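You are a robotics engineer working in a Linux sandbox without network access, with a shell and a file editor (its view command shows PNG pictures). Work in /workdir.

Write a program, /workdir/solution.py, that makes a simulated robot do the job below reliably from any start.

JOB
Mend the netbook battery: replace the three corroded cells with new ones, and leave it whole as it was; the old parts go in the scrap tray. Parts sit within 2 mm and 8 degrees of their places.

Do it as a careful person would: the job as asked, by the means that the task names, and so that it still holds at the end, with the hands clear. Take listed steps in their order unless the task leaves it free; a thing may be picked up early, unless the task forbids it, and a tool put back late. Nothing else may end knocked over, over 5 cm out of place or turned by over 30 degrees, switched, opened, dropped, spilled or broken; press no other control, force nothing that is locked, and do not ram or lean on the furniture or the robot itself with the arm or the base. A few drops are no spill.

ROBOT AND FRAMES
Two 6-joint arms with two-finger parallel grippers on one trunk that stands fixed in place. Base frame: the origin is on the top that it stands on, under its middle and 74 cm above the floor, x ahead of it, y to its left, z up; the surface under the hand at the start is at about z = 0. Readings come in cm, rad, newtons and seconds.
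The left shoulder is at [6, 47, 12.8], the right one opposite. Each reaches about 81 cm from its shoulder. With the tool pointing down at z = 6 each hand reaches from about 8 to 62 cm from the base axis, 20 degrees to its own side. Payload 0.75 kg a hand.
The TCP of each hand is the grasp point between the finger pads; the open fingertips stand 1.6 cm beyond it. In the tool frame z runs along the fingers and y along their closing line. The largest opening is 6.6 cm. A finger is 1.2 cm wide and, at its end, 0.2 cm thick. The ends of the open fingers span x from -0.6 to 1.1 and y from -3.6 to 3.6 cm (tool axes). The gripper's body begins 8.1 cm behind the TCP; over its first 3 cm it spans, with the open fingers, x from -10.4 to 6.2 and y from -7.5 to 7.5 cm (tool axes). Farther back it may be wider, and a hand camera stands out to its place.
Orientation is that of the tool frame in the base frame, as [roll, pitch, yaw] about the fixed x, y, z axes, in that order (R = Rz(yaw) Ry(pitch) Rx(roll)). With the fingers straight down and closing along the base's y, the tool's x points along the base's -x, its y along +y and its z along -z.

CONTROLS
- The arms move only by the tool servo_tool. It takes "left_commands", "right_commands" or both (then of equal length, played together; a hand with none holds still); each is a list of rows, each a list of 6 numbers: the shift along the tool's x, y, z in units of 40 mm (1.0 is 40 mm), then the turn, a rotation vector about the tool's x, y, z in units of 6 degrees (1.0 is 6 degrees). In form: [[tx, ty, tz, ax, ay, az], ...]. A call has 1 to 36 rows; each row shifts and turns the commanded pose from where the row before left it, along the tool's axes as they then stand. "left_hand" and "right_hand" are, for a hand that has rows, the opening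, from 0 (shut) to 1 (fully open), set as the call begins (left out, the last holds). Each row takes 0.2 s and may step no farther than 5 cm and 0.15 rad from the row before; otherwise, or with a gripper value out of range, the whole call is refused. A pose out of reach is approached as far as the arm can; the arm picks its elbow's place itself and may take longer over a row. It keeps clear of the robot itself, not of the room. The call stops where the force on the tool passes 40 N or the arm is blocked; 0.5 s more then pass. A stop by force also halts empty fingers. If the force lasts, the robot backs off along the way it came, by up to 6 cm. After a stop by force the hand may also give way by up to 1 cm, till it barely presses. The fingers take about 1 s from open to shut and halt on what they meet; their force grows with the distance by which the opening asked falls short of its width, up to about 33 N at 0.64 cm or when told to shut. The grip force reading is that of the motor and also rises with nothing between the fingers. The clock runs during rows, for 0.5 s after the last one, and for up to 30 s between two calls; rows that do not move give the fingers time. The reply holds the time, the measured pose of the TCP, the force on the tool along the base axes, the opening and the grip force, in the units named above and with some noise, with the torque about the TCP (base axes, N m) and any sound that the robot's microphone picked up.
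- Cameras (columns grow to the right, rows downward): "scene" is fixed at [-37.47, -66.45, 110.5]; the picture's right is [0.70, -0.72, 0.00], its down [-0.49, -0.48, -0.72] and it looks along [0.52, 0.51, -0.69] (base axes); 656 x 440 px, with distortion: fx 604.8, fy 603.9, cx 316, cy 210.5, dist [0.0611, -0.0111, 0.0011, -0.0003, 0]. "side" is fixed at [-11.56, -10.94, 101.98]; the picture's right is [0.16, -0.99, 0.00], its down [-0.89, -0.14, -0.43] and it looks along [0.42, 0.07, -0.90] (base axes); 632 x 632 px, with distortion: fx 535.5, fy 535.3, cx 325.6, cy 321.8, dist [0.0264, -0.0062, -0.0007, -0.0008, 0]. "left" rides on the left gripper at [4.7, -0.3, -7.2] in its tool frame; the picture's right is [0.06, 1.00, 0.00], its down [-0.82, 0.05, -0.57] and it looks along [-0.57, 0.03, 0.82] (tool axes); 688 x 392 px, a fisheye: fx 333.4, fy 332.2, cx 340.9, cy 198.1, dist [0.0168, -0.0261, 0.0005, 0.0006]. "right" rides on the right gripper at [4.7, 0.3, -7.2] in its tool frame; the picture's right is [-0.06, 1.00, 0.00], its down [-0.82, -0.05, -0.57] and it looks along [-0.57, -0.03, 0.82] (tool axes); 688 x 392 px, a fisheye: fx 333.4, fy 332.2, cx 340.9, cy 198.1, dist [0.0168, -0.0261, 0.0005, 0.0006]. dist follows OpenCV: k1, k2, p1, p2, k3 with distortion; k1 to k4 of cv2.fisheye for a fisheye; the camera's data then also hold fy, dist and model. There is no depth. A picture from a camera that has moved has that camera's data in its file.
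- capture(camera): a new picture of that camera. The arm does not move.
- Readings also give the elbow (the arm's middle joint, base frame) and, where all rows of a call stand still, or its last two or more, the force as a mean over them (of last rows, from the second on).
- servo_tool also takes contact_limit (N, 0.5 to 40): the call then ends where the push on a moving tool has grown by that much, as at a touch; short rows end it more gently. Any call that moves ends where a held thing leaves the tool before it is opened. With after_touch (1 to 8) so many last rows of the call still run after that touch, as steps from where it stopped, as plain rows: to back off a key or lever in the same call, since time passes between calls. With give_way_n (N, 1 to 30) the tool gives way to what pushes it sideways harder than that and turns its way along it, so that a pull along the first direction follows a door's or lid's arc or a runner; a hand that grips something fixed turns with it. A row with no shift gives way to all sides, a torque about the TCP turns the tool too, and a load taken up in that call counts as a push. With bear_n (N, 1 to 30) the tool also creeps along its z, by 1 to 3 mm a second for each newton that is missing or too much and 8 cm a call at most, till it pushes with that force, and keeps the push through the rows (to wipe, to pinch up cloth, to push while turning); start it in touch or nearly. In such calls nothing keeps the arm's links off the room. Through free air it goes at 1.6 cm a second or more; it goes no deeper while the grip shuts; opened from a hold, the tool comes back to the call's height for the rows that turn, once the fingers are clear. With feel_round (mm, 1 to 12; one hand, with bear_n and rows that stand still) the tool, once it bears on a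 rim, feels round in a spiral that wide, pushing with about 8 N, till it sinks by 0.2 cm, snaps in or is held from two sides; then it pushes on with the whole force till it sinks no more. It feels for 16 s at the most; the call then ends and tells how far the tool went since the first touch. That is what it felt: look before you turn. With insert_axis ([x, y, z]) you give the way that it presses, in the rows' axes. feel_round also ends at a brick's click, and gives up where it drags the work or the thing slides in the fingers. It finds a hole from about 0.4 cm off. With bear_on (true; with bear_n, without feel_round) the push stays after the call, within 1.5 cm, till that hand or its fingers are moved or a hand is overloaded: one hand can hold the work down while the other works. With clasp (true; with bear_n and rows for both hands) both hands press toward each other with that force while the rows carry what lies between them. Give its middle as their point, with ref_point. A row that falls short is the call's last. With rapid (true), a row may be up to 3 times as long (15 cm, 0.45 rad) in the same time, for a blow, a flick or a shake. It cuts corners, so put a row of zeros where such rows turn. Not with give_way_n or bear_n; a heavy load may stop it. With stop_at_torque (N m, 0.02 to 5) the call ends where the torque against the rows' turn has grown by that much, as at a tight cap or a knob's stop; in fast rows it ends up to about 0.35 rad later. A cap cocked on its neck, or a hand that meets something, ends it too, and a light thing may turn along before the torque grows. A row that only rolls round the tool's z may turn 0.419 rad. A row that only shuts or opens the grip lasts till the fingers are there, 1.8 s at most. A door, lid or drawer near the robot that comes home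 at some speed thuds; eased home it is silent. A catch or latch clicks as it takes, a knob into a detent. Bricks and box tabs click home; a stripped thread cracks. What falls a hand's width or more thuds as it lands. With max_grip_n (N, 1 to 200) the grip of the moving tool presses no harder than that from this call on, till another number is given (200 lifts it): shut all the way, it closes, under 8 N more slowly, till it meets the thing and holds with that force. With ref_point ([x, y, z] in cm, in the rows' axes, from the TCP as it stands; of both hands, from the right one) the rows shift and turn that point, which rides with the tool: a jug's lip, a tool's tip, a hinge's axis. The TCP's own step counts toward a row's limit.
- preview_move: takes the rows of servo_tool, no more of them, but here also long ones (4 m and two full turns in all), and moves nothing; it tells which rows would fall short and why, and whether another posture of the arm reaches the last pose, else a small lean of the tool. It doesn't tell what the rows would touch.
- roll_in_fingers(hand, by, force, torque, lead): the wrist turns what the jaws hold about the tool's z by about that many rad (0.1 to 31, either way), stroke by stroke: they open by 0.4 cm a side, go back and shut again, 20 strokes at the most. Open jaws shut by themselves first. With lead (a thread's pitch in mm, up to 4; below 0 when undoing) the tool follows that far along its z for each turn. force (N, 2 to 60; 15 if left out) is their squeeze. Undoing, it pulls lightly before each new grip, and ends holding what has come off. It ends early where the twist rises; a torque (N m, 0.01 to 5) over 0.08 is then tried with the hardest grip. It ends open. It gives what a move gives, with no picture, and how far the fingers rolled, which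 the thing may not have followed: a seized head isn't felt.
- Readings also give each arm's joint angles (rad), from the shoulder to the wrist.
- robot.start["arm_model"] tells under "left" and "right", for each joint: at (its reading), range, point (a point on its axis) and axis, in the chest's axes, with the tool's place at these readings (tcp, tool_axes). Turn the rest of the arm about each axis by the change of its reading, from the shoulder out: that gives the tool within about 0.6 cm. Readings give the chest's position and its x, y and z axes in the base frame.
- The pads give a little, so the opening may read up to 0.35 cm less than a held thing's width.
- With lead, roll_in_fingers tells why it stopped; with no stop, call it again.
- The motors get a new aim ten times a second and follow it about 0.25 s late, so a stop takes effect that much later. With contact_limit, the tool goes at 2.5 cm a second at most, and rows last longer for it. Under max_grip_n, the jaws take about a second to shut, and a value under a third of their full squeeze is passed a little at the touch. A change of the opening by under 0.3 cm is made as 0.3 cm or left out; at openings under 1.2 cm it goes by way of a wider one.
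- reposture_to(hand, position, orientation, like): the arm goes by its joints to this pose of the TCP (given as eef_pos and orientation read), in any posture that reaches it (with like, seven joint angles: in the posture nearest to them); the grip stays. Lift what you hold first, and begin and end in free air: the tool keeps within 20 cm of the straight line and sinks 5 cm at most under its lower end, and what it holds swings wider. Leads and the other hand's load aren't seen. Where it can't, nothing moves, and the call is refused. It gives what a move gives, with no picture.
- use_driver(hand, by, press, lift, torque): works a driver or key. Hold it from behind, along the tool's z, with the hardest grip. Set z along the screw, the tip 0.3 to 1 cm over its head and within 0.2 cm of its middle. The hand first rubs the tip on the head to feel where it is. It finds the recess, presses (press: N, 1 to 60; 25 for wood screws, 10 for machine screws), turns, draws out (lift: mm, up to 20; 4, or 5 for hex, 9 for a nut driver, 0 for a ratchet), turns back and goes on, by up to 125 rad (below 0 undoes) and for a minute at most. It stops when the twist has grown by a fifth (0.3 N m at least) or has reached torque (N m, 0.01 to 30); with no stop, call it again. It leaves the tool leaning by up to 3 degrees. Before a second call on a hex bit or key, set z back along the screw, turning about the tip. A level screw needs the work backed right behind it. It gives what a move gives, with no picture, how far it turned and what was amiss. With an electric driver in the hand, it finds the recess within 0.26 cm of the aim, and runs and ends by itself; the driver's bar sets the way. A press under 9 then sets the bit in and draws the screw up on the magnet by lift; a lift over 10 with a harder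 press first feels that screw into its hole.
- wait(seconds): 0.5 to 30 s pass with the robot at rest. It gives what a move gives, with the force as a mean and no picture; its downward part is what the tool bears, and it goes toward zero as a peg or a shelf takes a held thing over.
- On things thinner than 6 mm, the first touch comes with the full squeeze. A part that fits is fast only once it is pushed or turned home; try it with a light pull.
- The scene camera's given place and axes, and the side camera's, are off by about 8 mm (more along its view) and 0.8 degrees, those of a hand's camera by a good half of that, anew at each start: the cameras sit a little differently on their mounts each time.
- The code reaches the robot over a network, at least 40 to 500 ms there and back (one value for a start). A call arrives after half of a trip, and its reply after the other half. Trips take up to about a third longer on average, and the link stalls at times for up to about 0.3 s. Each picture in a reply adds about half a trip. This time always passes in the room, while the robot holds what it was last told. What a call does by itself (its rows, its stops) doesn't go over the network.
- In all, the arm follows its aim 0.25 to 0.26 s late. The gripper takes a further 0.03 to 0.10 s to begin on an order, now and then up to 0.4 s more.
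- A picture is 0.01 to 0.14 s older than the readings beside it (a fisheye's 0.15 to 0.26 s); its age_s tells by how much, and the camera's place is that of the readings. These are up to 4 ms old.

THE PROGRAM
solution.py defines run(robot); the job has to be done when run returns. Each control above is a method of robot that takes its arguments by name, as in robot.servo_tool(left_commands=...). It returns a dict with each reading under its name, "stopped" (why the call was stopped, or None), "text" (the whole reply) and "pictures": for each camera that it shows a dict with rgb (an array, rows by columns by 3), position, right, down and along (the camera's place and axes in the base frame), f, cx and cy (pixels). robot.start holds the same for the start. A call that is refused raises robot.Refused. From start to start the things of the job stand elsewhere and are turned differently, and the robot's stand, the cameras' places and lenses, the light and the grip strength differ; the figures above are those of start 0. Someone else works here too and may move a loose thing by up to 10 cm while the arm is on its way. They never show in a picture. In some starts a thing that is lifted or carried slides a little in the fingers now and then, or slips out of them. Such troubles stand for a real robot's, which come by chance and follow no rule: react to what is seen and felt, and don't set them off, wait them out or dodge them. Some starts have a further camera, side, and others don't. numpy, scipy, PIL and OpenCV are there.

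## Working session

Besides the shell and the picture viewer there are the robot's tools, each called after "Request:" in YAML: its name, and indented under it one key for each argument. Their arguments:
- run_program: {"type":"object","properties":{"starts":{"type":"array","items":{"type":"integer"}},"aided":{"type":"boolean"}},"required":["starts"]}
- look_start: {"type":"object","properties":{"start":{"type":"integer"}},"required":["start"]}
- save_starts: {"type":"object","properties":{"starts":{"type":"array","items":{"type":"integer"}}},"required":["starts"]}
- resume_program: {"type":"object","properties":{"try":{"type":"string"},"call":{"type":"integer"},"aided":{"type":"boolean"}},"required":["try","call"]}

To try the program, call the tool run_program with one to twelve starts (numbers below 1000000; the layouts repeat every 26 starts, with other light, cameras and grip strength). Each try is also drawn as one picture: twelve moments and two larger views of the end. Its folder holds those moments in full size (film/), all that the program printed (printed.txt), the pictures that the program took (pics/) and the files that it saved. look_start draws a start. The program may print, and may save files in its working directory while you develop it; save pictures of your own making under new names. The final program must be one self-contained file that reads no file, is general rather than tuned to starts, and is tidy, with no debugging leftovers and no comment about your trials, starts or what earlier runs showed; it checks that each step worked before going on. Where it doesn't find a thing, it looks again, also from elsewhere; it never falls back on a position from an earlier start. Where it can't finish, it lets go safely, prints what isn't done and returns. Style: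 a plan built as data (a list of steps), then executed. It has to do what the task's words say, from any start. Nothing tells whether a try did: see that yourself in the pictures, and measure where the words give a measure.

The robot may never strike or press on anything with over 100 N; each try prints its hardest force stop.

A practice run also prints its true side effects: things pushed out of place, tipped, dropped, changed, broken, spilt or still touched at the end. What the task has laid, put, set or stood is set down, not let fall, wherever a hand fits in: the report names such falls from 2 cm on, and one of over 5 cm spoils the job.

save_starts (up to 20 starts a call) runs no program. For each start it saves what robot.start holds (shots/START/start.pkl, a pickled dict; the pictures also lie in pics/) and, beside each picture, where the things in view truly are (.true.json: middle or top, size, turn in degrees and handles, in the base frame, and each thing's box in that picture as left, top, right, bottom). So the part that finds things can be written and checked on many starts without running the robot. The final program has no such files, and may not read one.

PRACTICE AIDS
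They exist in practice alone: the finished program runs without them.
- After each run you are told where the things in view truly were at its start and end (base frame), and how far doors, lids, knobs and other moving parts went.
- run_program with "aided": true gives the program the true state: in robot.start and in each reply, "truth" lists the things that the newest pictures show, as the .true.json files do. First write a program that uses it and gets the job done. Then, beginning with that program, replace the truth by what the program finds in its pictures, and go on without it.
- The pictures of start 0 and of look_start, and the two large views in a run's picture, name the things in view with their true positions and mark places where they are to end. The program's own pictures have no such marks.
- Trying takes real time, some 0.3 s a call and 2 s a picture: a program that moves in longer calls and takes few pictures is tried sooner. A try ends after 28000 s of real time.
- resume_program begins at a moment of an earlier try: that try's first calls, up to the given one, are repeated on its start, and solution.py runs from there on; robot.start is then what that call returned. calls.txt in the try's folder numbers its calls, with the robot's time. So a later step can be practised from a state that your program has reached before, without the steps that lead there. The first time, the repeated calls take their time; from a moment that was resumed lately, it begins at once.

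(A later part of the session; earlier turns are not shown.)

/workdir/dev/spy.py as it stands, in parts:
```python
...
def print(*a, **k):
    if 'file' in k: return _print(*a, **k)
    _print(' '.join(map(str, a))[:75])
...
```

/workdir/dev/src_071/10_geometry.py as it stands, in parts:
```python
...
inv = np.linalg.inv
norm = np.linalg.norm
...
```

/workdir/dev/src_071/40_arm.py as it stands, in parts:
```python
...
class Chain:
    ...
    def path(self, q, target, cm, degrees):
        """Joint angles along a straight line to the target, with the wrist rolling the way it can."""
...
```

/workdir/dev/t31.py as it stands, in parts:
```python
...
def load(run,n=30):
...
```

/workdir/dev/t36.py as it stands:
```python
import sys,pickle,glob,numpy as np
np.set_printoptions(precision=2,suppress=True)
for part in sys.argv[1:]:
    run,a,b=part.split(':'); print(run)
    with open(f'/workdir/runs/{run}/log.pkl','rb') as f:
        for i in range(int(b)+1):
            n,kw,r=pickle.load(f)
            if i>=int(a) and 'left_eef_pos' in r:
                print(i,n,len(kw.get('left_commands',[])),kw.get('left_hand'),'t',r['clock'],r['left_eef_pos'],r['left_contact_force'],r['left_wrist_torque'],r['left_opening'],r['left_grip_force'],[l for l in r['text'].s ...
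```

View /workdir/view/a.png

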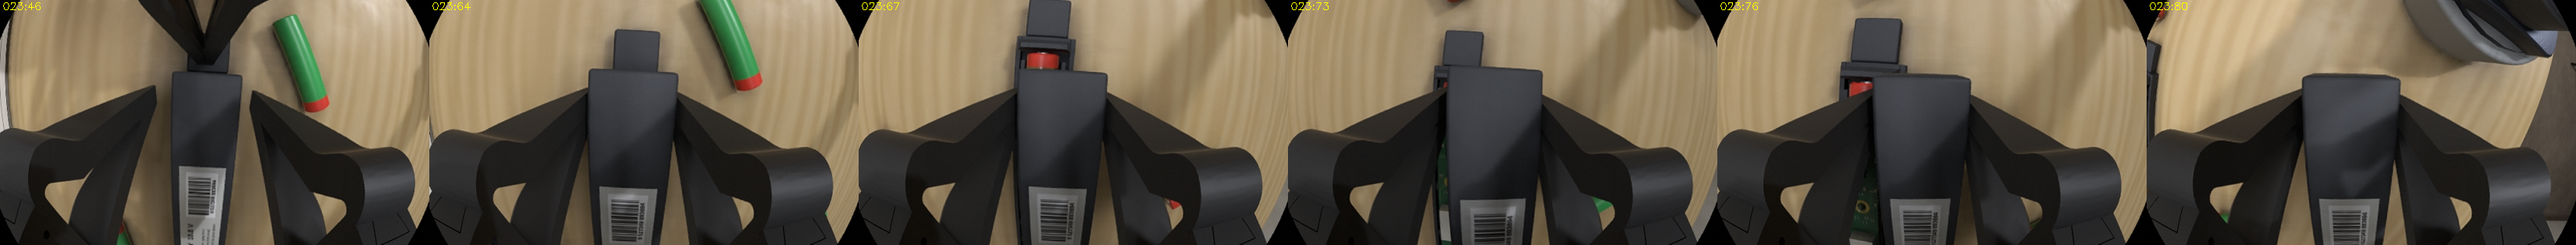

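```bash
cd /workdir; python3 dev/t36.py 075_start200023:56:80; python3 - <<'E'
import cv2,numpy as np
ims=[cv2.imread(f'/workdir/runs/075_start200023/film/{n}.png') for n in ('02_67s','03_89s','04_111s','05_145s')]
print(ims[0].shape)
cv2.imwrite('/workdir/view/b.png',np.vstack([np.hstack(ims[:2]),np.hstack(ims[2:])]))
E
sed -n 75,112p runs/075_start200023/calls.txt | cut -c1-150
```

```text
075_start200023
56 servo_tool 2 None t 96.2 [30.84, 9.17, 3.17] [1.6, 0.9, -6.7] [0.59, -0.14, -0.19] 3.49 25.6 []
57 servo_tool 2 None t 97.2 [30.85, 9.15, 3.17] [-3.3, 7.3, -11.7] [0.13, 0.1, -0.11] 3.49 25.8 []
58 servo_tool 2 None t 98.2 [30.85, 9.14, 3.17] [-6.4, 10.0, -17.1] [0.14, -0.42, -0.05] 3.49 25.8 []
59 servo_tool 2 None t 99.7 [31.04, 9.02, 3.4] [-2.5, 3.7, -0.7] [0.05, 0.26, -0.09] 3.49 25.7 ['heard: pop']
60 servo_tool 10 None t 102.3 [30.47, 10.38, 4.36] [0.7, 0.4, -8.8] [-0.29, -0.2, 0.18] 3.49 26.4 []
61 servo_tool 0 None t 104.1 [30.49, 10.35, 4.42] [1.3, -1.8, -7.0] [-0.26, -0.16, 0.17] 3.49 26.2 []
62 servo_tool 0 None t 105.5 [30.5, 10.33, 4.47] [1.3, -1.4, -7.2] [-0.28, -0.16, 0.13] 3.49 26.2 []
63 servo_tool 0 None t 109.3 [30.54, 10.28, 4.59] [1.9, -1.7, -6.7] [-0.22, -0.12, 0.06] 3.49 26.0 []
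65 servo_tool 5 None t 111.3 [30.25, 11.57, 4.44] [0.2, -1.3, -8.6] [-0.32, -0.19, 0.15] 3.49 25.9 []
66 servo_tool 7 None t 113.3 [21.73, 17.22, 5.34] [7.2, -8.0, -2.9] [0.24, 0.22, -0.16] 3.49 25.7 []
68 servo_tool 5 None t 115.2 [22.18, 15.5, 3.91] [-2.3, 7.1, 27.4] [0.09, -0.08, -0.06] 3.52 25.7 []
69 servo_tool 9 None t 117.6 [22.28, 15.18, 3.26] [2.2, -2.6, 2.9] [0.23, 0.09, -0.12] 3.61 26.1 []
70 servo_tool 1 None t 118.4 [22.27, 15.67, 3.28] [0.7, -1.8, -5.5] [-0.34, -0.26, 0.14] 3.61 26.2 []
71 servo_tool 6 None t 120.2 [22.26, 14.28, 7.35] [1.1, -0.6, -8.8] [-0.31, -0.22, 0.09] 3.6 25.8 []
72 servo_tool 4 None t 121.8 [20.63, 16.26, 6.3] [5.3, -10.3, -3.9] [-0.2, -0.31, 0.09] 3.6 26.0 []
74 servo_tool 6 None t 123.8 [20.76, 16.16, 3.32] [-2.4, 5.3, 15.2] [-0.06, -0.06, -0.11] 3.52 25.3 []
75 servo_tool 8 None t 126.0 [20.94, 15.99, 3.17] [-1.2, 2.4, 27.4] [-0.05, 0.05, 0.1] 3.52 25.9 []
77 servo_tool 8 None t 128.5 [20.98, 15.93, 7.65] [0.4, -1.0, -8.3] [-0.3, -0.14, 0.17] 3.53 26.5 []
78 servo_tool 36 None t 136.7 [18.1, 18.79, 5.94] [0.4, 1.1, 4.4] [0.27, 0.28, 0.05] 3.53 26.2 []
79 servo_tool 29 None t 143.1 [4.85, 10.54, 4.76] [1.2, 8.9, -0.9] [-0.36, 0.18, 0.04] 3.52 25.7 []
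(400, 640, 3)
75 126.0 s servo_tool
76 126.1 s capture
77 128.5 s servo_tool
78 136.7 s servo_tool
79 143.1 s servo_tool
80 143.2 s capture
81 144.9 s servo_tool
82 146.5 s servo_tool
83 146.6 s capture
84 148.2 s servo_tool
85 150.8 s servo_tool
86 150.9 s capture
87 158.9 s servo_tool
88 162.5 s servo_tool
89 162.6 s capture
90 164.6 s servo_tool
91 164.7 s capture
92 166.9 s servo_tool
93 167.0 s capture
94 169.0 s servo_tool
95 169.1 s capture
96 170.8 s servo_tool
97 172.0 s servo_tool
98 173.2 s servo_tool
99 173.4 s capture
100 174.7 s servo_tool
101 176.1 s servo_tool
102 177.3 s servo_tool
103 178.9 s servo_tool
104 179.0 s capture
105 182.6 s servo_tool
106 182.7 s capture
107 184.6 s servo_tool
108 186.2 s servo_tool
109 186.3 s capture
110 187.9 s servo_tool
111 190.5 s servo_tool
112 190.6 s capture
```

View /workdir/view/b.png

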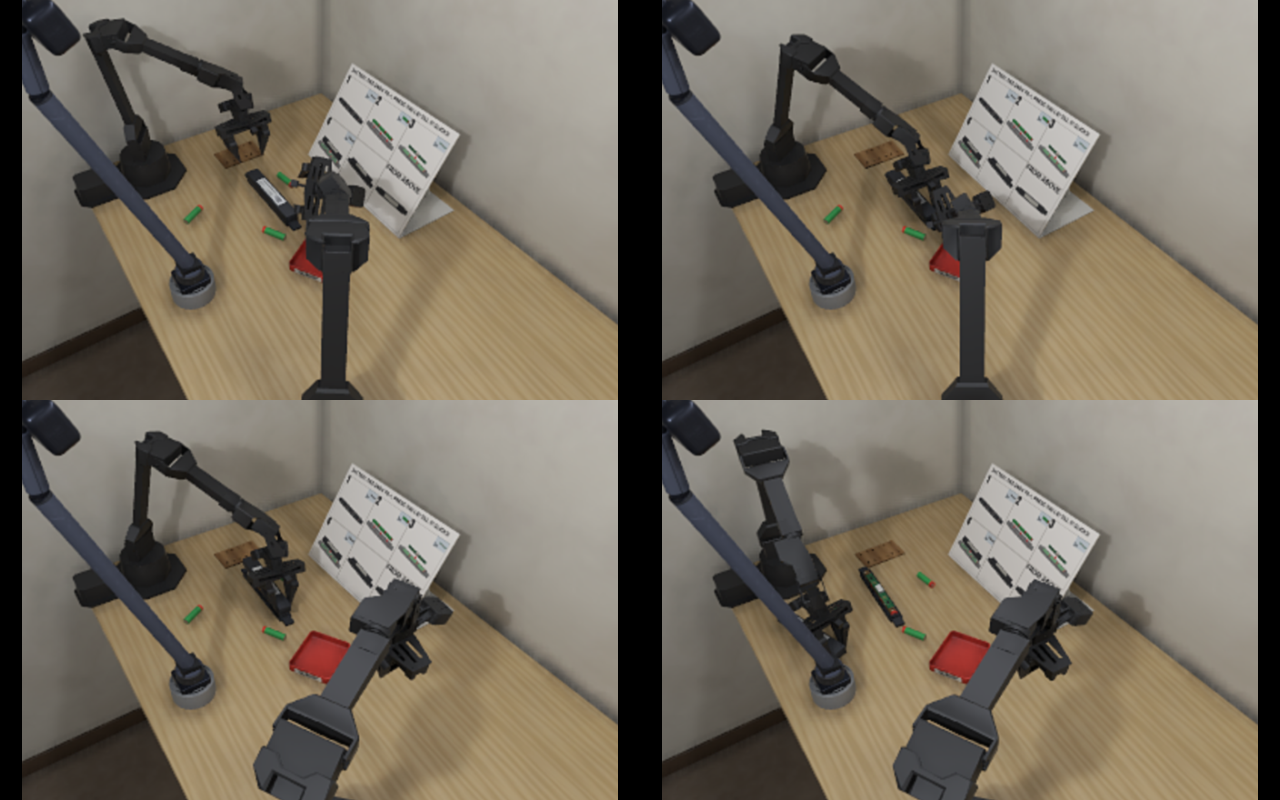

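```bash
cd /workdir; cat > dev/t50.py <<'E'
"""after the pop: rise and tilt of the left hand in each run"""
import sys,pickle,glob,numpy as np
from scipy.spatial.transform import Rotation as Ro
def log(run):
    with open(f'{run}/log.pkl','rb') as f:
        while True:
            try: yield pickle.load(f)
            except EOFError: return
for run in sorted(sum((glob.glob(f'/workdir/runs/{b}_start*') for b in sys.argv[1:]),[])):
    try:
        L=[]
        pop=None
        for i,(n,kw,r) in enumerate(log(run)):
            L.append((n,kw,{k:v for k,v in r.items() if k!='pictures'}))
            if pop is None and 'heard: pop' in str(r.get('text','')): pop=i
            if pop is not None and i>pop+8: break
    except Exception as e:
        print(run[14:],'ERR',e); continue
    if pop is None: print(run[14:],'no pop'); continue
    j=pop-1
    while 'left_eef_pos' not in L[j][2]: j-=1
    p0=np.array(L[j][2]['left_eef_pos']); R0=Ro.from_euler('xyz',L[j][2]['left_orientation'])
    s=''
    for i in range(pop,pop+7):
        r=L[i][2]
        if 'left_eef_pos' in r and L[i][0]!='capture':
            d=np.array(r['left_eef_pos'])-p0; a=np.degrees((R0.inv()*Ro.from_euler('xyz',r['left_orientation'])).as_rotvec())
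            s+=f" | {'L' if 'left_commands' in L[i][1] else 'R'} {d[2]:4.1f} {a[1]:5.1f}"
    print(run[14:].ljust(16),pop,s)
E
python3 dev/t50.py 075 074 073 071
```

```text
071_start249     59  | L  0.0   0.3 | L  3.0  -0.6 | R  3.1  -0.5 | R  3.1  -0.5 | R  3.3  -0.4 | L  2.8  -1.4
071_start274     54  | L  1.0   1.8 | L  2.7  -0.6 | R  2.8  -0.5 | R  2.9  -0.5 | R  3.0  -0.4 | L  2.7  -1.3
071_start275     57  | L  0.2   0.6 | L  2.8  -0.4 | R  2.8  -0.3 | R  2.9  -0.3 | R  3.0  -0.1 | L  2.7  -1.0
071_start276     57  | L  0.5   1.1 | L  3.0   0.3 | R  3.0   0.3 | R  3.1   0.4 | R  3.2   0.6 | L  2.7  -0.8
071_start277     55  | L  0.1   0.5 | L  3.1  -0.3 | R  3.1  -0.2 | R  3.2  -0.2 | R  3.3  -0.1 | L  3.3  -0.0
071_start278     55  | L  0.1   0.3 | L  3.1   0.3 | R  3.1   0.5 | R  3.2   0.5 | R  3.3   0.7 | L  3.1  -0.1
071_start279     55  | L  0.2   0.6 | L  3.1  -1.1 | R  3.2  -1.1 | R  3.2  -1.0 | R  3.3  -0.9 | L  3.1  -0.3
071_start280     56  | L  0.1   0.6 | L  2.9   0.3 | R  3.0   0.3 | R  3.1   0.3 | R  3.2   0.6 | L  2.9   0.6
071_start281     57  | L  1.5   2.6 | L  3.0  -0.1 | R  3.1   0.0 | R  3.1   0.2 | R  3.3   0.2 | L  2.8  -0.2
071_start282     59  | L  1.3   1.7 | L  3.1  -1.8 | R  3.2  -1.7 | R  3.2  -1.7 | R  3.3  -1.5 | L  2.9  -3.5
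071_start283     59  | L  0.2   0.9 | L  2.6   0.3 | R  2.7   0.3 | R  2.8   0.5 | R  2.9   0.6 | L  3.1   1.0
071_start284     54  | L  0.1   0.4 | L  3.0   0.5 | R  3.1   0.7 | R  3.2   0.7 | R  3.3   0.8 | L  3.1   0.5
073_start285     58  | L  0.3   0.8 | L  2.9   0.2 | R  2.9   0.3 | R  3.0   0.3 | R  3.1   0.5 | L  3.1   0.7
073_start286     53  | L  0.1   0.3 | L  3.0  -0.2 | R  3.1  -0.1 | R  3.1  -0.0 | R  3.2   0.1 | L  3.4   0.8
073_start287     57  | L  0.1   0.3 | L  3.2   0.5 | R  3.2   0.5 | R  3.3   0.6 | R  3.4   0.7 | L  3.4  -8.9
073_start288     56  | L  0.1   0.4 | L  2.9  -0.7 | R  3.1  -0.6 | R  3.1  -0.6 | R  3.3  -0.3 | L  3.2   5.4
073_start289     56  | L  0.2   0.7 | L  3.2  -1.1 | R  3.3  -1.0 | R  3.3  -0.9 | R  3.4  -0.8 | L  3.0  -0.5
073_start290     59  | L  0.3   0.7 | L  2.8  -0.3 | R  2.9  -0.2 | R  2.9  -0.2 | R  3.1  -0.0 | L  2.8  -1.0
073_start291     55  | L  0.1   0.4 | L  2.9  -0.3 | R  3.0  -0.2 | R  3.0  -0.2 | R  3.2  -0.1 | L  3.1  -0.4
073_start292     56  | L  0.1   0.3 | L  2.6  -1.7 | R  2.6  -1.7 | R  2.7  -1.6 | R  2.8  -1.5 | L  3.0  -3.7
073_start293     71  | L  0.2   0.5 | L  2.7  -1.7 | R  2.8  -1.6 | R  2.8  -1.5 | R  3.0  -1.4 | L  3.1  -1.3
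073_start294     56  | L  0.2   0.5 | L  3.1  -0.5 | R  3.2  -0.4 | R  3.2  -0.3 | R  3.3  -0.1 | L  3.0  -1.3
073_start295     55  | L  0.1   0.5 | L  2.9  -0.7 | R  2.9  -0.5 | R  3.0  -0.5 | R  3.1  -0.3 | L  2.9   0.0
073_start296     51  | L  0.1   0.4 | L  2.8   0.2 | R  3.0   0.1 | R  3.1   0.2 | R  3.2   0.3 | L  2.8  -0.2
074_start297     57  | L  0.1   0.3 | L  2.8  -1.0 | R  2.9  -0.9 | R  3.0  -0.9 | R  3.1  -0.8 | L  2.8  -1.1
074_start298     56  | L  0.8   1.3 | L  3.1  -1.1 | R  3.1  -1.0 | R  3.1  -1.0 | R  3.3  -0.9 | L  2.8  -2.5
074_start299     56  | L  0.3   0.6 | L  2.8  -0.4 | R  2.9  -0.4 | R  2.9  -0.3 | R  3.1  -0.1 | L  3.0   0.2
074_start300     54  | L  0.2   0.4 | L  2.9  -1.6 | R  2.9  -1.4 | R  3.0  -1.4 | R  3.1  -1.1 | L  2.7  -1.5
074_start301     55  | L  0.1   0.3 | L  2.7  -0.9 | R  2.7  -0.8 | R  2.8  -0.8 | R  2.9  -0.7 | L  2.7  -1.1
074_start302     54  | L  0.0   0.3 | L  2.8  -0.1 | R  2.9  -0.0 | R  2.9   0.1 | R  3.1   0.2 | L  2.6  -0.5
074_start303     54  | L  0.1   0.6 | L  3.0   0.4 | R  3.1   0.4 | R  3.2   0.4 | R  3.3   0.5 | L  3.1   0.0
074_start304     55  | L  0.3   0.8 | L  3.0  -0.9 | R  3.1  -0.7 | R  3.2  -0.7 | R  3.3  -0.6 | L  3.2  -0.9
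074_start305     53  | L  0.1   0.4 | L  3.0   0.3 | R  3.1   0.3 | R  3.1   0.4 | R  3.2   0.5 | L  2.7  -0.3
074_start306     58  | L  0.2   0.7 | L  3.0  -0.5 | R  3.1  -0.4 | R  3.1  -0.4 | R  3.3  -0.4 | L  3.1  -0.5
074_start307     54  | L  1.0   2.1 | L  2.9  -1.2 | R  3.0  -1.2 | R  3.0  -1.1 | R  3.2  -1.0 | L  2.7  -1.6
074_start308     59  | L  3.1   4.7 | L  2.7  -2.0 | R  2.7  -2.0 | R  2.8  -2.0 | R  2.9  -1.9 | L  2.5   1.4
075_start100001  55  | L  0.2   0.6 | L  3.0  -0.6 | R  3.1  -0.5 | R  3.1  -0.5 | R  3.2  -0.3 | L  3.3  -0.7
075_start100012  54  | L  0.4   0.9 | L  2.9  -0.1 | R  3.0   0.1 | R  3.0   0.1 | R  3.2   0.3 | L  2.8  -0.5
075_start200023  59  | L  0.2   0.4 | L  1.2  -2.9 | R  1.2  -2.9 | R  1.3  -2.7 | R  1.4  -2.6 | L  1.3  -5.0
075_start300034  62  | L  0.3   0.8 | L  2.7  -0.5 | R  2.8  -0.4 | R  2.8  -0.4 | R  3.0  -0.2 | L  2.6  -1.5
075_start400045  53  | L  0.1   0.3 | L  3.0  -1.5 | R  3.0  -1.4 | R  3.1  -1.4 | R  3.2  -1.3 | L  2.9  -1.7
075_start500056  56  | L  0.1   0.3 | L  2.9   0.0 | R  3.2  -0.0 | R  3.2   0.0 | R  3.3   0.2 | L  2.8  -0.5
075_start600067  83  | L  0.1   0.4 | L  2.9  -0.8 | R  2.9  -0.7 | R  3.0  -0.7 | R  3.1  -0.5 | L  3.0  -0.2
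075_start700078  59  | L  0.1   0.4 | L  3.0  -0.2 | R  3.1  -0.1 | R  3.1   0.0 | R  3.3   0.2 | L  3.1  -8.5
075_start800089  54  | L  0.1   0.7 | L  3.1   0.1 | R  3.2   0.1 | R  3.2   0.0 | R  3.3   0.1 | L  3.1  -0.2
075_start900090  54  | L  1.5   2.4 | L  2.7  -1.1 | R  2.8  -1.1 | R  2.8  -1.0 | R  2.9  -1.1 | L  2.7  -1.6
075_start950101  58  | L  0.3   0.9 | L  2.9  -1.0 | R  3.0  -0.9 | R  3.1  -0.7 | R  3.2  -0.7 | L  2.8  -1.1
075_start999112  54  | L  1.1   2.0 | L  2.8  -1.3 | R  2.9  -1.3 | R  3.0  -1.2 | R  3.1  -1.1 | L  2.8  -2.0
```

```bash
cd /workdir; cat src/30_models.py; cat src/50_table.py | sed -n 1,205p
```

```text
# ---------------------------------------------------------------- the parts
# Each part's x runs along it, towards the plus end. A cell's origin is its middle, the others' their underside.

CELL_RADIUS, CAP_RADIUS, CELL_END, CELL_BAND = 0.9, 0.72, 3.25, 2.5
SEAT_X, SEAT_Z, MARK_X, FLOOR_Z = (6.9, 0.0, -6.9), 1.18, 2.28, 0.26
TRAY_FLOOR, CELL_AREA = 0.4, 10.5  # the area is that of a cell's wrapper, seen from above
BOARD_SEAT, LID_SEAT = shift(z=2.1), shift(z=0.9)

CELL_BOXES = [box(3.25, CELL_RADIUS, CELL_RADIUS)]
PLATE, BLOCK = box(7.92, 0.9, (0, 0.15)), box(1.5, 0.705, (0.15, 0.93))
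LID_BOXES = [box(11.1, 1.79, (0, 2.45))]
EARS = [box((11 * end, 13.58 * end), 1.275, (0, 0.85)) for end in (-1, 1)]
END_WALLS = [box((10.35 * end, 10.79 * end), 1.52, (0, 1.76)) for end in (-1, 1)]
CASE_BOXES = [box(11.1, 1.795, (0, 0.85))] + EARS + END_WALLS
PACK_BOXES = [box(11.1, 1.79, (0, 3.35))] + EARS
DIVIDERS = [box((x - 0.25, x + 0.25), 0.85, (0, 2.85)) for x in (-3.45, 3.45)]
TRAY_BOXES = [box(5.5, 6.5, (0, 2.4))]
SIDE_WALLS = [box(11.1, (1.0 * side, 1.8 * side), (0, 1.0)) for side in (-1, 1)]


def label(z):
    return rectangle(-6.03, 6.03, -1.317, 1.317, z, "white")


def plus_mark(x, arm=0.495, half=0.147):
    edges, centre = Edges(), np.array([x, 0, FLOOR_Z])
    for u, v in ((X, Y), (-X, Y), (Y, X), (-Y, X)):
        edges += line(centre + arm * u - half * v, centre + arm * u + half * v, -u, "red", 0.1, 0.07)
        for side in (-v, v):
            edges += line(centre + half * (u + side), centre + arm * u + half * side, -side, "red", 0.1, 0.07)
    return edges


def pole_marks(x, side):
    plus, minus = x + MARK_X * side, x - MARK_X * side
    return plus_mark(plus) + rectangle(minus - 0.507, minus + 0.507, -0.146, 0.146, FLOOR_Z, "white", 0.15, 0.1)


def pack_model(eye):
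    return outline(PACK_BOXES, eye, "dark") + label(3.45)


def lid_label(_eye):
    return label(2.55)


def lid_model(eye):
    return outline(LID_BOXES, eye, "dark") + lid_label(eye)


def case_model(contents, poles=()):
    """The open case with these boxes in it; poles says for each seat to which side of it its plus mark lies."""
    contents = contents + DIVIDERS
    marks = sum((pole_marks(x, side) for x, side in zip(SEAT_X, poles)), Edges())
    return lambda eye: (outline(CASE_BOXES, eye, "dark", contents)
                        + unhidden(marks, eye, contents + END_WALLS + SIDE_WALLS))


def tray_model(eye):
    """The straight parts of the rim, where no outer wall shows below them."""
    edges = rectangle(-5.5, 5.5, -6.5, 6.5, 2.4, "red", 0.25, 0.25)
    straight = (np.abs(edges.P[:, :2]) < (4.3, 5.3)).any(1)
    return edges[straight & (((edges.P - eye) * edges.inward).sum(1) < 0.15 * (eye[2] - 2.4))]


def board_model(eye):
    rings = sum((arc(np.array([x, 0, 0.15]), X, Y, 0.46, "gold", 20) for x in (-3.45, 3.45)), Edges())
    return (unhidden(outline([PLATE], eye, "green") + rings, eye, [BLOCK])
            + outline([BLOCK], eye, "white", step=0.2, end_step=0.12))


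def cell_model(wrapper):
    """A cell whose wrapper shows edges of this kind."""

    def model(eye):
        up = unit(eye * (0, 1, 1))
        across = np.cross(up, X)
        limb = np.degrees(np.arccos(min(CELL_RADIUS / norm(eye[1:]), 0.9)))
        near_half, far_half = (20 - limb, limb - 20), (limb + 20, 340 - limb)
        edges = arc(CELL_BAND * X, up, across, CELL_RADIUS, "red", 12, X, near_half)
        edges += arc((0.06 - CELL_END) * X, up, across, CAP_RADIUS if eye[0] < -CELL_END - 1 else CELL_RADIUS - 0.02,
                     wrapper, 12, X, near_half)
        edges += arc((CELL_END - 0.02) * X, up, across, CELL_RADIUS - 0.02, "red", 12, -X,
                     far_half if eye[0] > CELL_END else near_half)
        for angle in np.radians((-limb, limb)):
            out = np.cos(angle) * up + np.sin(angle) * across
            ends = [x * X + CELL_RADIUS * out for x in (-CELL_END, CELL_BAND, CELL_END)]
            edges += line(ends[0], ends[1], -out, wrapper, 0.2) + line(ends[1], ends[2], -out, "red", 0.15)
        return edges

    return model

# ---------------------------------------------------------------- finding things on the table

GRID = 0.25  # cm per cell of a map
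TABLE = np.array([[-4.0, -28.0], [72.0, 72.0]])  # the part of the table that is mapped
LYING = spread((1.0, 1.0, 0.08), (0.4, 0.3, 6))  # how well the pose of a thing on the table is known
COLOURS = ("wood", "dark", "white", "green", "red", "brown", "pale")
BESIDE_SHOULDER = 52.0  # from this y on, pale wood is taken for a wall rather than for glare


def colour_classes(rgb):
    """One layer for each of COLOURS; a pixel may belong to none, and pale is a kind of wood."""
    r, g, b = np.moveaxis(cv2.GaussianBlur(rgb, (0, 0), 0.8) + 1, -1, 0)
    green = (g > 1.16 * r) & (g > 1.1 * b) & (g - r > 10)
    red = (g < 0.5 * r) & (b > 0.55 * g) & (r > 60)
    grey = (b > 0.74 * r) & ~green
    wood = (g > 0.765 * r) & (g < 0.95 * r) & (b > 0.4 * r) & ~grey & (r > 60)
    brown = (g < 0.765 * r) & ~red & ~grey & (r > 40)
    dark = (grey & (g < 100)) | ((r < 45) & ~green)
    return np.stack([wood, dark, grey & (g >= 100), green, red, brown, wood & (b > 0.67 * r)], -1).astype(np.float32)


def grid_points(area, z):
    x, y = np.meshgrid(*(np.arange(lo, hi, GRID) for lo, hi in area.T), indexing="ij")
    return np.stack([x, y, np.full_like(x, z)], -1)


def top_view(view, area, z):
    """The picture's colour classes laid on a level plane, and how steeply each place is seen."""
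    P = apply(inv(view.T), grid_points(area, z))
    uv = view.project(P)
    seen = view.sees(uv) & (P[..., 2] > 0)
    layers = colour_classes(view.rgb)
    maps = np.dstack([cv2.remap(layers[..., i:i + 4], *np.float32(np.moveaxis(uv, -1, 0)), cv2.INTER_LINEAR)
                      for i in (0, 4)])
    return maps * seen[..., None], seen * (view.T[2, 3] - z) / norm(P, axis=-1)


def disc(cm):
    size = int(cm / GRID) // 2 * 2 + 1
    return cv2.getStructuringElement(cv2.MORPH_ELLIPSE, (size, size))


def broad(mask, cm):
    """The parts of a map that are at least this wide."""
    return cv2.morphologyEx(mask.astype(np.uint8), cv2.MORPH_OPEN, disc(cm)) > 0


def patch(x, y, mirror=False):
    """Sample points over a rectangle, with its mirror images in both axes if asked."""
    lo, hi = box(x, y, 0)[:, :2]
    axes = [np.linspace(a, b, min(int((b - a) / 0.45) + 2, 8)) for a, b in zip(lo, hi)]
    points = np.stack(np.meshgrid(*axes), -1).reshape(-1, 2)
    return np.concatenate([points * flip for flip in ((1, 1), (1, -1), (-1, 1), (-1, -1))])[::3] if mirror else points


class Kind:
    """How one kind of thing looks and is held.

    pattern lists (colours, weight, points) as seen from above on the level pattern_z; its first entry covers the
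    middle. rest_z is the origin's height on the table. The fingertips hold it at the height pinch, where it is
    width wide."""

    def __init__(self, name, model, boxes, pattern, pattern_z, period=180, rest_z=0.0, width=0.0, pinch=0.0,
                 least_in_view=0.5):
        self.name, self.model, self.boxes, self.pattern, self.pattern_z = name, model, boxes, pattern, pattern_z
        self.period, self.rest_z, self.width, self.pinch = period, rest_z, width, pinch
        self.least_in_view = least_in_view
        self.half, self.top = np.max(boxes, (0, 1))[:2], np.max(boxes, (0, 1))[2]
        self.spine = np.linspace(-1, 1, 15)[:, None] * (self.half[0] - self.half[1] / 2) * X


def cell_kind(name, wrapper, colours, weight, pinch):
    around = np.r_[patch((0, 3), (1.7, 2.1), True), patch((4.2, 4.6), (0, 0.5), True)]
    pattern = [(colours, weight, patch((-2.9, 2.1), 0.5)), (["red"], 0.75 - weight, patch((2.7, 3.1), 0.45)),
               (["wood", "dark"], 0.25, around)]
    return Kind(name, cell_model(wrapper), CELL_BOXES, pattern, 1.0, 360, CELL_RADIUS, 1.8, pinch, 0.85)


LABELLED = [(["white"], 0.35, patch(5.4, 1.0)), (["dark"], 0.4, patch((6.7, 10.6), (0.2, 1.3), True)),
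            (["wood"], 0.25, patch((0, 10), (4.6, 5.0), True))]
PACK = Kind("battery", pack_model, PACK_BOXES, LABELLED, 3.4, least_in_view=0.4)
LID = Kind("lid", lid_model, LID_BOXES, LABELLED, 2.5, width=3.6, pinch=0.7)
CASE = Kind("case", case_model([]), CASE_BOXES,
            [(["dark", "green", "brown", "red"], 0.25, patch(6, 0.7)),
             (["dark"], 0.25, patch((0, 11), (1.3, 1.6), True)), (["dark"], 0.25, patch((11.4, 13.2), (0, 0.9), True)),
             (["wood"], 0.25, np.r_[patch((0, 12), (3.2, 3.6), True), patch((14.6, 15), (0, 1), True)])], 0.9)
BOARD = Kind("board", board_model, [PLATE, BLOCK],
             [(["white"], 0.3, patch(0.9, 0.3)), (["green"], 0.45, patch((2.3, 7.5), (0.1, 0.6), True)),
              (["wood"], 0.25, patch((0, 7), (1.7, 2.1), True))], 0.5, width=1.41, pinch=0.48)
NEW_CELL = cell_kind("new cell", "green", ["green"], 0.5, -0.38)
OLD_CELL = cell_kind("corroded cell", "spotted", ["brown", "white"], 0.3, -0.46)
TRAY = Kind("scrap tray", tray_model, TRAY_BOXES,
            [(["red", "brown", "white", "dark"], 0.1, patch(3, 4)),
             (["red"], 0.55, np.r_[patch((4.7, 5.1), (0, 5.2), True), patch((0, 4.2), (5.7, 6.1), True)]),
             (["wood"], 0.35, np.r_[patch((6.3, 6.7), (0, 5.2), True), patch((0, 4.2), (7.3, 7.7), True)])], 2.0)


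def pattern_matches(view, kind, area, most=5):
    """Poses on the table where the picture's colours suit this kind of thing, the best first."""
    layers, steep = top_view(view, area, kind.pattern_z)
    seen = steep > 0.3
    maps = [layers[..., [COLOURS.index(c) for c in colours]].sum(-1) * seen for colours, _, _ in kind.pattern]
    backdrop = broad(layers[..., 1:3].sum(-1) > 0.5, 9)
    key = cv2.dilate(np.uint8((maps[0] > 0.5) & ~backdrop), disc(0.8)) > 0
    centres = np.argwhere(key[::2, ::2]) * 2
    yaws = np.arange(0, kind.period, 5.0)
    score = np.zeros((len(yaws), len(centres)))
    pad = int(16 / GRID)
    for (_, weight, points), match in zip(kind.pattern, maps):
        votes = np.pad(2 * match - seen, pad).astype(np.float32)
        stride = (votes.shape[1], 1)
        for row, yaw in zip(score, yaws):
            offsets = np.rint(points @ turn(Z, yaw)[:2, :2].T / GRID).astype(int) @ stride
            row += weight * votes.ravel()[((centres + pad) @ stride)[:, None] + offsets].mean(1)
    found = []
    while len(centres) and len(found) < most and score.max() > 0.35:
        i, j = np.unravel_index(score.argmax(), score.shape)
        found.append(flat(*(area[0] + centres[j] * GRID), yaws[i], kind.rest_z))
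        local = (centres - centres[j]) * GRID @ turn(Z, yaws[i])[:2, :2]
        score[:, (np.abs(local) < kind.boxes[0][1, :2] + 0.4).all(1)] = 0
    return found


def fit_near(view, model, place, sd, search=(0.8, 0.8, 0, 6)):
    """Fits a model round a place in the base frame; search gives the range in x, y, z and yaw."""
    prior = inv(view.T) @ place
    fine = max(0.05, 0.006 * norm(prior[:3, 3]))
    ranges = {0: (search[0], 2 * fine), 1: (search[1], fine), 2: (search[2], 0.7), 5: (np.radians(search[3]), 0.015)}
    fit = fit_pose(view, prior, model, sd, search_pose(view, prior, model, ranges))
    fit.place = view.T @ fit.T
    return fit


def sound(fit, within=0.15, count=30):
    return fit.share > 0.6 and fit.count > count and fit.sd[:2].max() < within


def sightings(view, kind, model=None, rough=False):
    """Fits of all things of a kind in this picture; rough allows for an uncalibrated arm or a thing that lies high."""
    sd, search = (spread(1.5, 4), (1.6, 1.0, 2.8, 5)) if rough else (LYING, (0.9, 0.8, 0, 7))
    model = model or kind.model
    fits = [fit_near(view, model, T, sd, search) for T in pattern_matches(view, kind, TABLE)]
    fits = [fit_near(view, model, fit.place, sd, search) if rough and 0.3 < fit.share < 0.8 else fit for fit in fits]
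    return [fit for fit in fits if sound(fit, 0.3) and fit.in_view > kind.least_in_view]


def face(fit, place):
    """Turns the fit of a thing whose ends look alike so that it points the way of this place."""
    if fit.place[:3, 0] @ place[:3, 0] < 0:
        flip = np.diag([-1.0, -1.0, 1.0, -1.0, -1.0, 1.0])
        fit.T, fit.place, fit.cov = fit.T @ flat(0, 0, 180), fit.place @ flat(0, 0, 180), flip @ fit.cov @ flip
    return fit


def distance_map(mask):
    """How far each place is from the mask; negative inside it."""
    outside, inside = (cv2.distanceTransform(np.uint8(m), cv2.DIST_L2, 5) for m in (~mask, mask))
    return (outside - inside) * GRID


def map_values(values, points):
    ij = np.clip(np.rint((points[..., :2] - TABLE[0]) / GRID).astype(int), 0, np.array(values.shape) - 1)
    return values[ij[..., 0], ij[..., 1]]


def box_gap(place, half, points):
    """How far points lie beside a rectangle of these half sizes."""
    return norm(np.maximum(np.abs(apply(inv(place), points)[..., :2]) - half, 0), axis=-1)


class Table:
    """Where the table is bare, and how far each place is from the walls, the leaflet and other tall things."""

    def __init__(self, views=()):
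        self.points = grid_points(TABLE, 0.0)
        wood, low = np.zeros((2,) + self.points.shape[:2], bool)
        for view in views:
            layers, steep = top_view(view, TABLE, 0.0)
            wall = layers[..., 6] * (self.points[..., 1] > BESIDE_SHOULDER)
            wood |= broad((layers[..., 0] - wall > 0.6) & (steep > 0.45), 1.0)
            low |= broad((layers[..., 4:6].sum(-1) > 0.5) & (steep > 0.45), 2.5)
        labels = cv2.connectedComponents(np.uint8(wood))[1]
        self.bare = wood & (labels == np.bincount(labels.ravel(), wood.ravel()).argmax())
        self.from_tall = distance_map(broad(~self.bare & ~low, 7.5))

    def room_for(self, thing, things):
        """How far each place is from all that is not bare table, this one of the things left aside."""
        taken = ~self.bare
        for other in things:
            if other is not thing:
                taken |= box_gap(other.place, other.kind.half, self.points) == 0
        return distance_map(taken)

    def free_places(self, thing, things):
        """Places where a long thing could lie with room for the fingers, the nearest and roomiest first."""
        room = self.room_for(thing, things)
        centres = self.points[::4, ::4].reshape(-1, 3)
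        found = []
        for angle in (0, -20, 20, -45, 45, -70, 70, 90):
            yaw = yaw_of(thing.place) + angle
            spines = centres[:, None] + apply(flat(0, 0, yaw), thing.kind.spine)
            gap = map_values(room, spines).min(1) - thing.kind.half[1]
            cost = 0.2 * norm(centres - thing.place[:3, 3], axis=1) + 0.03 * abs(angle) - 6 * np.minimum(gap, 3.2)
            found += [(cost[i], *centres[i, :2], yaw) for i in np.flatnonzero(gap > 1.2)]
        return (flat(x, y, yaw, thing.kind.rest_z) for _, x, y, yaw in sorted(found)[:1500])
```

```bash
cd /workdir; python3 - <<'E'
import pickle,numpy as np
with open('runs/075_start200023/log.pkl','rb') as f:
    for i in range(70):
        n,kw,r=pickle.load(f)
        if 54<=i<=69 and n!='capture':
            k='left_commands' if 'left_commands' in kw else 'right_commands'
            a=np.array(kw[k]); print(i,k,len(a),'sum cm',(a[:,:3].sum(0)*4).round(2),'deg',(a[:,3:].sum(0)*6).round(2),{x:y for x,y in kw.items() if x!=k})
            print('   ',r['stopped'],'|',[l[:200] for l in r['text'].splitlines() if not l.startswith(('left_','right_','clock','chest'))])
            print('   R',r['right_eef_pos'],r['right_contact_force'],' L',r['left_eef_pos'],r['left_contact_force'])
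E
```

```text
54 left_commands 2 sum cm [ 0.43 -0.1  -0.31] deg [ 0.28  0.79 -0.19] {}
    None | ["left joints allow a turn about the tool's z of: [5.236, -0.873]"]
   R [30.97, 5.14, 1.66] [-0.4, 0.2, 23.1]  L [30.83, 9.18, 3.16] [-6.3, 6.9, -5.8]
55 right_commands 2 sum cm [ 0.14 -0.6   0.27] deg [ 0.82  0.3  -0.26] {}
    None | ["right joints allow a turn about the tool's z of: [2.793, -3.142]"]
   R [30.98, 5.12, 1.66] [4.2, 7.5, 28.2]  L [30.84, 9.17, 3.16] [-4.7, 7.3, -5.9]
56 left_commands 2 sum cm [ 0.44 -0.1  -0.31] deg [ 0.27  0.79 -0.19] {}
    None | ["left joints allow a turn about the tool's z of: [5.236, -0.873]"]
   R [30.98, 5.11, 1.66] [4.1, 5.9, 29.6]  L [30.84, 9.17, 3.17] [1.6, 0.9, -6.7]
57 left_commands 2 sum cm [ 0.44 -0.1  -0.31] deg [ 0.27  0.79 -0.19] {}
    None | ["left joints allow a turn about the tool's z of: [5.236, -0.873]"]
   R [30.97, 5.06, 1.65] [4.7, 5.1, 29.7]  L [30.85, 9.15, 3.17] [-3.3, 7.3, -11.7]
58 left_commands 2 sum cm [ 0.44 -0.1  -0.31] deg [ 0.27  0.79 -0.19] {}
    None | ["left joints allow a turn about the tool's z of: [5.236, -0.873]"]
   R [30.98, 5.05, 1.66] [2.7, 5.8, 29.0]  L [30.85, 9.14, 3.17] [-6.4, 10.0, -17.1]
59 left_commands 2 sum cm [ 0.44 -0.09 -0.31] deg [ 0.27  0.8  -0.19] {}
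    None | ["left joints allow a turn about the tool's z of: [5.236, -0.873]", 'heard: pop']
   R [31.09, 5.02, 1.68] [0.7, 1.7, -0.3]  L [31.04, 9.02, 3.4] [-2.5, 3.7, -0.7]
60 left_commands 10 sum cm [-0.75  0.48 -2.03] deg [-1.17 -3.23  1.78] {}
    None | ["left joints allow a turn about the tool's z of: [5.236, -0.698]"]
   R [30.94, 5.1, 1.71] [1.0, 1.5, 0.2]  L [30.47, 10.38, 4.36] [0.7, 0.4, -8.8]
61 right_commands 5 sum cm [-1.08  6.79 -4.23] deg [-6.89 -2.83 -0.57] {}
    None | ["right joints allow a turn about the tool's z of: [2.793, -3.316]"]
   R [31.99, 6.67, 8.0] [0.3, 3.0, -7.2]  L [30.49, 10.35, 4.42] [1.3, -1.8, -7.0]
62 right_commands 4 sum cm [ -0.51   3.41 -10.11] deg [-4.71 -2.03  0.35] {}
    None | ["right joints allow a turn about the tool's z of: [2.793, -3.316]"]
   R [32.29, 1.09, 17.48] [7.2, 11.1, -3.7]  L [30.5, 10.33, 4.47] [1.3, -1.4, -7.2]
63 right_commands 16 sum cm [  2.94 -25.17 -22.48] deg [51.63  1.84  2.43] {}
    None | ["right joints allow a turn about the tool's z of: [2.443, -3.491]"]
   R [26.32, -34.42, 23.89] [7.5, 4.7, 2.9]  L [30.54, 10.28, 4.59] [1.9, -1.7, -6.7]
65 left_commands 5 sum cm [-1.19  0.   -0.53] deg [-1.42 -1.91  0.51] {}
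    None | ["left joints allow a turn about the tool's z of: [5.236, -0.698]"]
   R [26.3, -34.44, 23.88] [7.5, 4.0, 2.0]  L [30.25, 11.57, 4.44] [0.2, -1.3, -8.6]
66 left_commands 7 sum cm [-5.57  9.04 -1.57] deg [ 1.14  1.92 -0.01] {}
    None | ["left joints allow a turn about the tool's z of: [5.236, -0.698]"]
   R [26.31, -34.52, 23.85] [6.0, 4.4, 2.2]  L [21.73, 17.22, 5.34] [7.2, -8.0, -2.9]
68 left_commands 5 sum cm [-0.75 -0.06  3.68] deg [ 0.04 -0.48 -0.74] {}
    None | ["left joints allow a turn about the tool's z of: [5.236, -0.873]"]
   R [26.29, -34.54, 23.84] [5.9, 3.8, 1.5]  L [22.18, 15.5, 3.91] [-2.3, 7.1, 27.4]
69 left_commands 9 sum cm [-0.9   0.1   1.26] deg [-0.3  -1.01 -0.49] {}
    stopped in row 9 (left hand): the force on the tool passed its limit at 40 N (the readings are from after the stop); the commanded pose is now the measured one | ["left joints allow a turn about the tool's z of: [5.236, -0.873]", 'stops so far: 1, the hardest at 40 N', 'stopped in row 9 (left hand): the force on the tool passed its limit at 40 N (the readings are from after the stop); the commanded pose is now the measured one']
   R [26.27, -34.56, 23.84] [1.4, 0.9, 2.7]  L [22.28, 15.18, 3.26] [2.2, -2.6, 2.9]
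```

```bash
cd /workdir; cat > dev/t51.py <<'E'
"""at the pop: forces before and after, and whether the hands went slack"""
import sys,pickle,glob,os,numpy as np
def log(run):
    with open(f'{run}/log.pkl','rb') as f:
        while True:
            try: yield pickle.load(f)
            except EOFError: return
rows=[]
for run in sorted(glob.glob('/workdir/runs/0[4-7]*_start*')):
    if not os.path.exists(run+'/log.pkl'): continue
    try:
        L=[];pop=None
        for i,(n,kw,r) in enumerate(log(run)):
            L.append((n,kw,{k:v for k,v in r.items() if k!='pictures'}))
            if pop is None and 'heard: pop' in str(r.get('text','')): pop=i
            if pop is not None and i>pop+3: break
            if i>130: break
        if pop is None: continue
        a,b=L[pop-1][2],L[pop][2]
        rows.append((b['right_contact_force'][2],run[14:],'L' if 'left_commands' in L[pop][1] else 'R',bool(b['stopped']),a['right_contact_force'][2],a['left_contact_force'][2],b['left_contact_force'][2],
              L[pop+1][2]['left_eef_pos'][2]-a['left_eef_pos'][2],L[pop+2][2]['right_eef_pos'][2]-a['right_eef_pos'][2],np.linalg.norm(b['right_contact_force']),np.linalg.norm(a['right_contact_force'])))
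    except Exception as e: pass
print(len(rows))
for r in sorted(rows)[:25]+sorted(rows,key=lambda r:-r[8])[:8]:
    print(r[1].ljust(16),r[2],'stop' if r[3] else '    ',f'right {r[4]:5.1f}->{r[0]:5.1f} |f| {r[10]:4.1f}->{r[9]:4.1f} left {r[5]:5.1f}->{r[6]:5.1f} rise L {r[7]:4.1f} R {r[8]:4.1f}')
E
python3 dev/t51.py
```

```text
174
075_start200023  L      right  29.0-> -0.3 |f| 29.7-> 1.9 left -17.1-> -0.7 rise L  1.2 R  6.3
057_start243     L stop right  27.5->  0.7 |f| 27.9-> 3.2 left -13.8->  1.0 rise L  2.9 R  1.8
048_start207     L stop right  25.0->  1.4 |f| 25.4-> 1.6 left -12.9->  2.7 rise L  2.9 R  0.0
073_start289     L stop right  26.5->  1.7 |f| 26.9-> 7.9 left -10.9->  1.8 rise L  3.2 R  2.2
053_start231     L      right  26.9-> 22.6 |f| 27.9->23.1 left  -6.0-> -3.9 rise L  2.9 R  1.0
041_start198     L      right  25.1-> 23.0 |f| 25.2->23.0 left -18.8-> -7.3 rise L  2.9 R  1.3
063_start264     L      right  24.2-> 23.6 |f| 24.3->23.7 left  -9.6-> -7.3 rise L  2.9 R  1.1
074_start306     L      right  24.7-> 23.7 |f| 25.2->24.0 left  -8.4->-10.0 rise L  3.0 R  1.2
048_start222     L      right  24.4-> 23.9 |f| 24.8->23.9 left -15.4-> -6.9 rise L  2.8 R -0.0
060_start260     L      right  24.3-> 24.1 |f| 25.3->24.3 left  -3.9->  1.6 rise L  2.9 R  1.3
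074_start303     L      right  24.2-> 24.1 |f| 24.8->24.7 left -10.2-> -7.8 rise L  3.0 R  0.9
042_start208     L      right  25.5-> 24.2 |f| 26.1->24.5 left -13.5-> -6.7 rise L  3.1 R  1.4
071_start249     L      right  22.2-> 24.3 |f| 22.5->24.3 left  -8.1-> -4.8 rise L  3.0 R  1.3
071_start276     L      right  25.2-> 24.4 |f| 25.2->24.6 left -16.6->-11.1 rise L  3.0 R  1.3
046_start218     L      right  22.0-> 24.5 |f| 22.6->24.7 left  -3.7-> -3.2 rise L  2.8 R  1.2
075_start900090  L      right  26.1-> 24.6 |f| 26.3->24.9 left -17.8-> -7.7 rise L  2.7 R  1.2
053_start230     L      right  25.4-> 24.7 |f| 25.7->24.9 left  -9.3-> -8.7 rise L  3.1 R  1.0
042_start215     L      right  25.7-> 24.8 |f| 26.1->25.0 left  -6.9-> -6.9 rise L  2.8 R  1.1
056_start240     L      right  24.2-> 25.0 |f| 24.3->25.1 left  -3.3-> -6.1 rise L  3.1 R  1.4
060_start259     L      right  24.4-> 25.0 |f| 24.4->25.0 left  -7.9->-10.2 rise L  3.2 R  1.4
074_start302     L      right  24.8-> 25.0 |f| 25.1->25.2 left  -1.5-> -2.7 rise L  2.8 R  1.0
060_start257     L      right  24.1-> 25.1 |f| 24.7->25.5 left  -5.4-> -5.8 rise L  2.9 R  1.1
071_start282     L      right  26.4-> 25.1 |f| 26.4->25.1 left -21.7-> -8.3 rise L  3.1 R  1.3
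075_start800089  L      right  24.8-> 25.1 |f| 27.8->27.6 left -12.4-> -8.0 rise L  3.1 R  0.9
041_start199     L      right  26.1-> 25.2 |f| 26.5->25.5 left -10.1-> -9.1 rise L  3.0 R  0.7
075_start200023  L      right  29.0-> -0.3 |f| 29.7-> 1.9 left -17.1-> -0.7 rise L  1.2 R  6.3
073_start289     L stop right  26.5->  1.7 |f| 26.9-> 7.9 left -10.9->  1.8 rise L  3.2 R  2.2
057_start243     L stop right  27.5->  0.7 |f| 27.9-> 3.2 left -13.8->  1.0 rise L  2.9 R  1.8
057_start252     L      right  28.2-> 28.6 |f| 28.3->28.8 left  -7.0-> -7.7 rise L  3.1 R  1.6
073_start287     L      right  25.3-> 28.0 |f| 25.9->28.5 left -15.5-> -9.1 rise L  3.2 R  1.6
047_start218     L      right  24.8-> 26.7 |f| 25.0->28.7 left  -6.7-> -3.6 rise L  2.8 R  1.6
071_start280     L      right  26.5-> 26.6 |f| 26.6->26.8 left  -6.1-> -3.4 rise L  2.9 R  1.5
074_start304     L      right  25.6-> 25.8 |f| 26.4->26.4 left -10.4-> -7.0 rise L  3.0 R  1.5
```

```bash
cd /workdir; cat > dev/t52.py <<'E'
"""pushes in which a hand that bore down lost its force"""
import sys,pickle,glob,os,re,numpy as np
def log(run):
    with open(f'{run}/log.pkl','rb') as f:
        while True:
            try: yield pickle.load(f)
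            except EOFError: return
out=[];n=0
for run in sorted(glob.glob('/workdir/runs/0[5-7]*_start*')):
    if not (os.path.exists(run+'/log.pkl') and os.path.exists(run+'/notes.txt')): continue
    pushes={int(m.group(1)) for m in re.finditer(r'^\[(\d+)\]\s+push',open(run+'/notes.txt').read(),re.M)}
    last=None
    try:
        for i,(name,kw,r) in enumerate(log(run)):
            if 'left_contact_force' not in r: continue
            if i in pushes and last is not None:
                for s in ('left','right'):
                    a,b=last[s+'_contact_force'][2],r[s+'_contact_force'][2]
                    if a>12:
                        n+=1; out.append((b,a,run[14:],i,s,bool(r['stopped']),[l for l in r['text'].splitlines() if l.startswith('heard')]))
            last={k:v for k,v in r.items() if k!='pictures'}
    except Exception as e: pass
print(n)
for o in sorted(out)[:40]: print(o)
E
python3 dev/t52.py
```

```text
1145
(-0.3, 29.0, '075_start200023', 59, 'right', False, ['heard: pop'])
(0.7, 27.5, '057_start243', 55, 'right', True, ['heard: pop'])
(1.7, 26.5, '073_start289', 56, 'right', True, ['heard: pop'])
(11.5, 13.4, '056_start239', 254, 'left', False, [])
(11.7, 15.1, '075_start600067', 46, 'left', False, [])
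(12.7, 12.8, '063_start266', 322, 'left', False, [])
(12.8, 12.7, '060_start261', 356, 'left', False, ['heard: snap'])
(13.0, 12.2, '074_start298', 353, 'left', False, [])
(13.1, 13.3, '074_start305', 352, 'left', False, [])
(13.2, 12.2, '057_start248', 381, 'left', False, [])
(13.2, 13.2, '063_start268', 332, 'left', False, [])
(13.6, 12.8, '063_start272', 332, 'left', False, [])
(13.7, 12.3, '071_start276', 334, 'left', False, [])
(14.0, 12.1, '063_start271', 346, 'left', False, [])
(14.3, 14.3, '056_start240', 534, 'left', False, ['heard: snap'])
(14.6, 12.2, '074_start307', 331, 'left', False, ['heard: snap'])
(14.8, 12.2, '074_start306', 372, 'left', False, [])
(14.8, 13.3, '075_start950101', 329, 'left', False, [])
(14.8, 14.9, '073_start293', 367, 'left', False, ['heard: snap'])
(15.0, 12.5, '061_start249', 332, 'left', False, ['heard: snap'])
(15.0, 12.6, '053_start239', 348, 'left', False, [])
(15.1, 13.0, '055_start232', 419, 'left', False, [])
(15.1, 14.7, '061_start613', 49, 'right', False, [])
(15.1, 16.5, '073_start290', 346, 'left', False, [])
(15.2, 13.5, '063_start265', 330, 'left', False, [])
(15.2, 16.6, '071_start278', 345, 'left', False, ['heard: snap'])
(15.3, 14.7, '074_start301', 48, 'right', False, [])
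(15.5, 13.2, '071_start275', 340, 'left', False, [])
(15.6, 14.4, '060_start253', 317, 'left', False, [])
(15.7, 12.8, '071_start277', 365, 'left', False, [])
(15.7, 16.4, '053_start231', 347, 'left', False, ['heard: snap'])
(15.8, 12.3, '074_start304', 309, 'left', False, [])
(15.8, 17.1, '074_start306', 52, 'right', False, [])
(15.9, 15.2, '075_start300034', 346, 'left', False, [])
(16.0, 14.5, '073_start292', 326, 'left', False, [])
(16.0, 16.7, '055_start233', 48, 'right', False, [])
(16.1, 13.1, '071_start278', 343, 'left', False, [])
(16.1, 16.1, '071_start280', 50, 'right', False, [])
(16.2, 15.1, '073_start290', 347, 'left', False, [])
(16.3, 15.2, '071_start283', 333, 'left', False, [])
```

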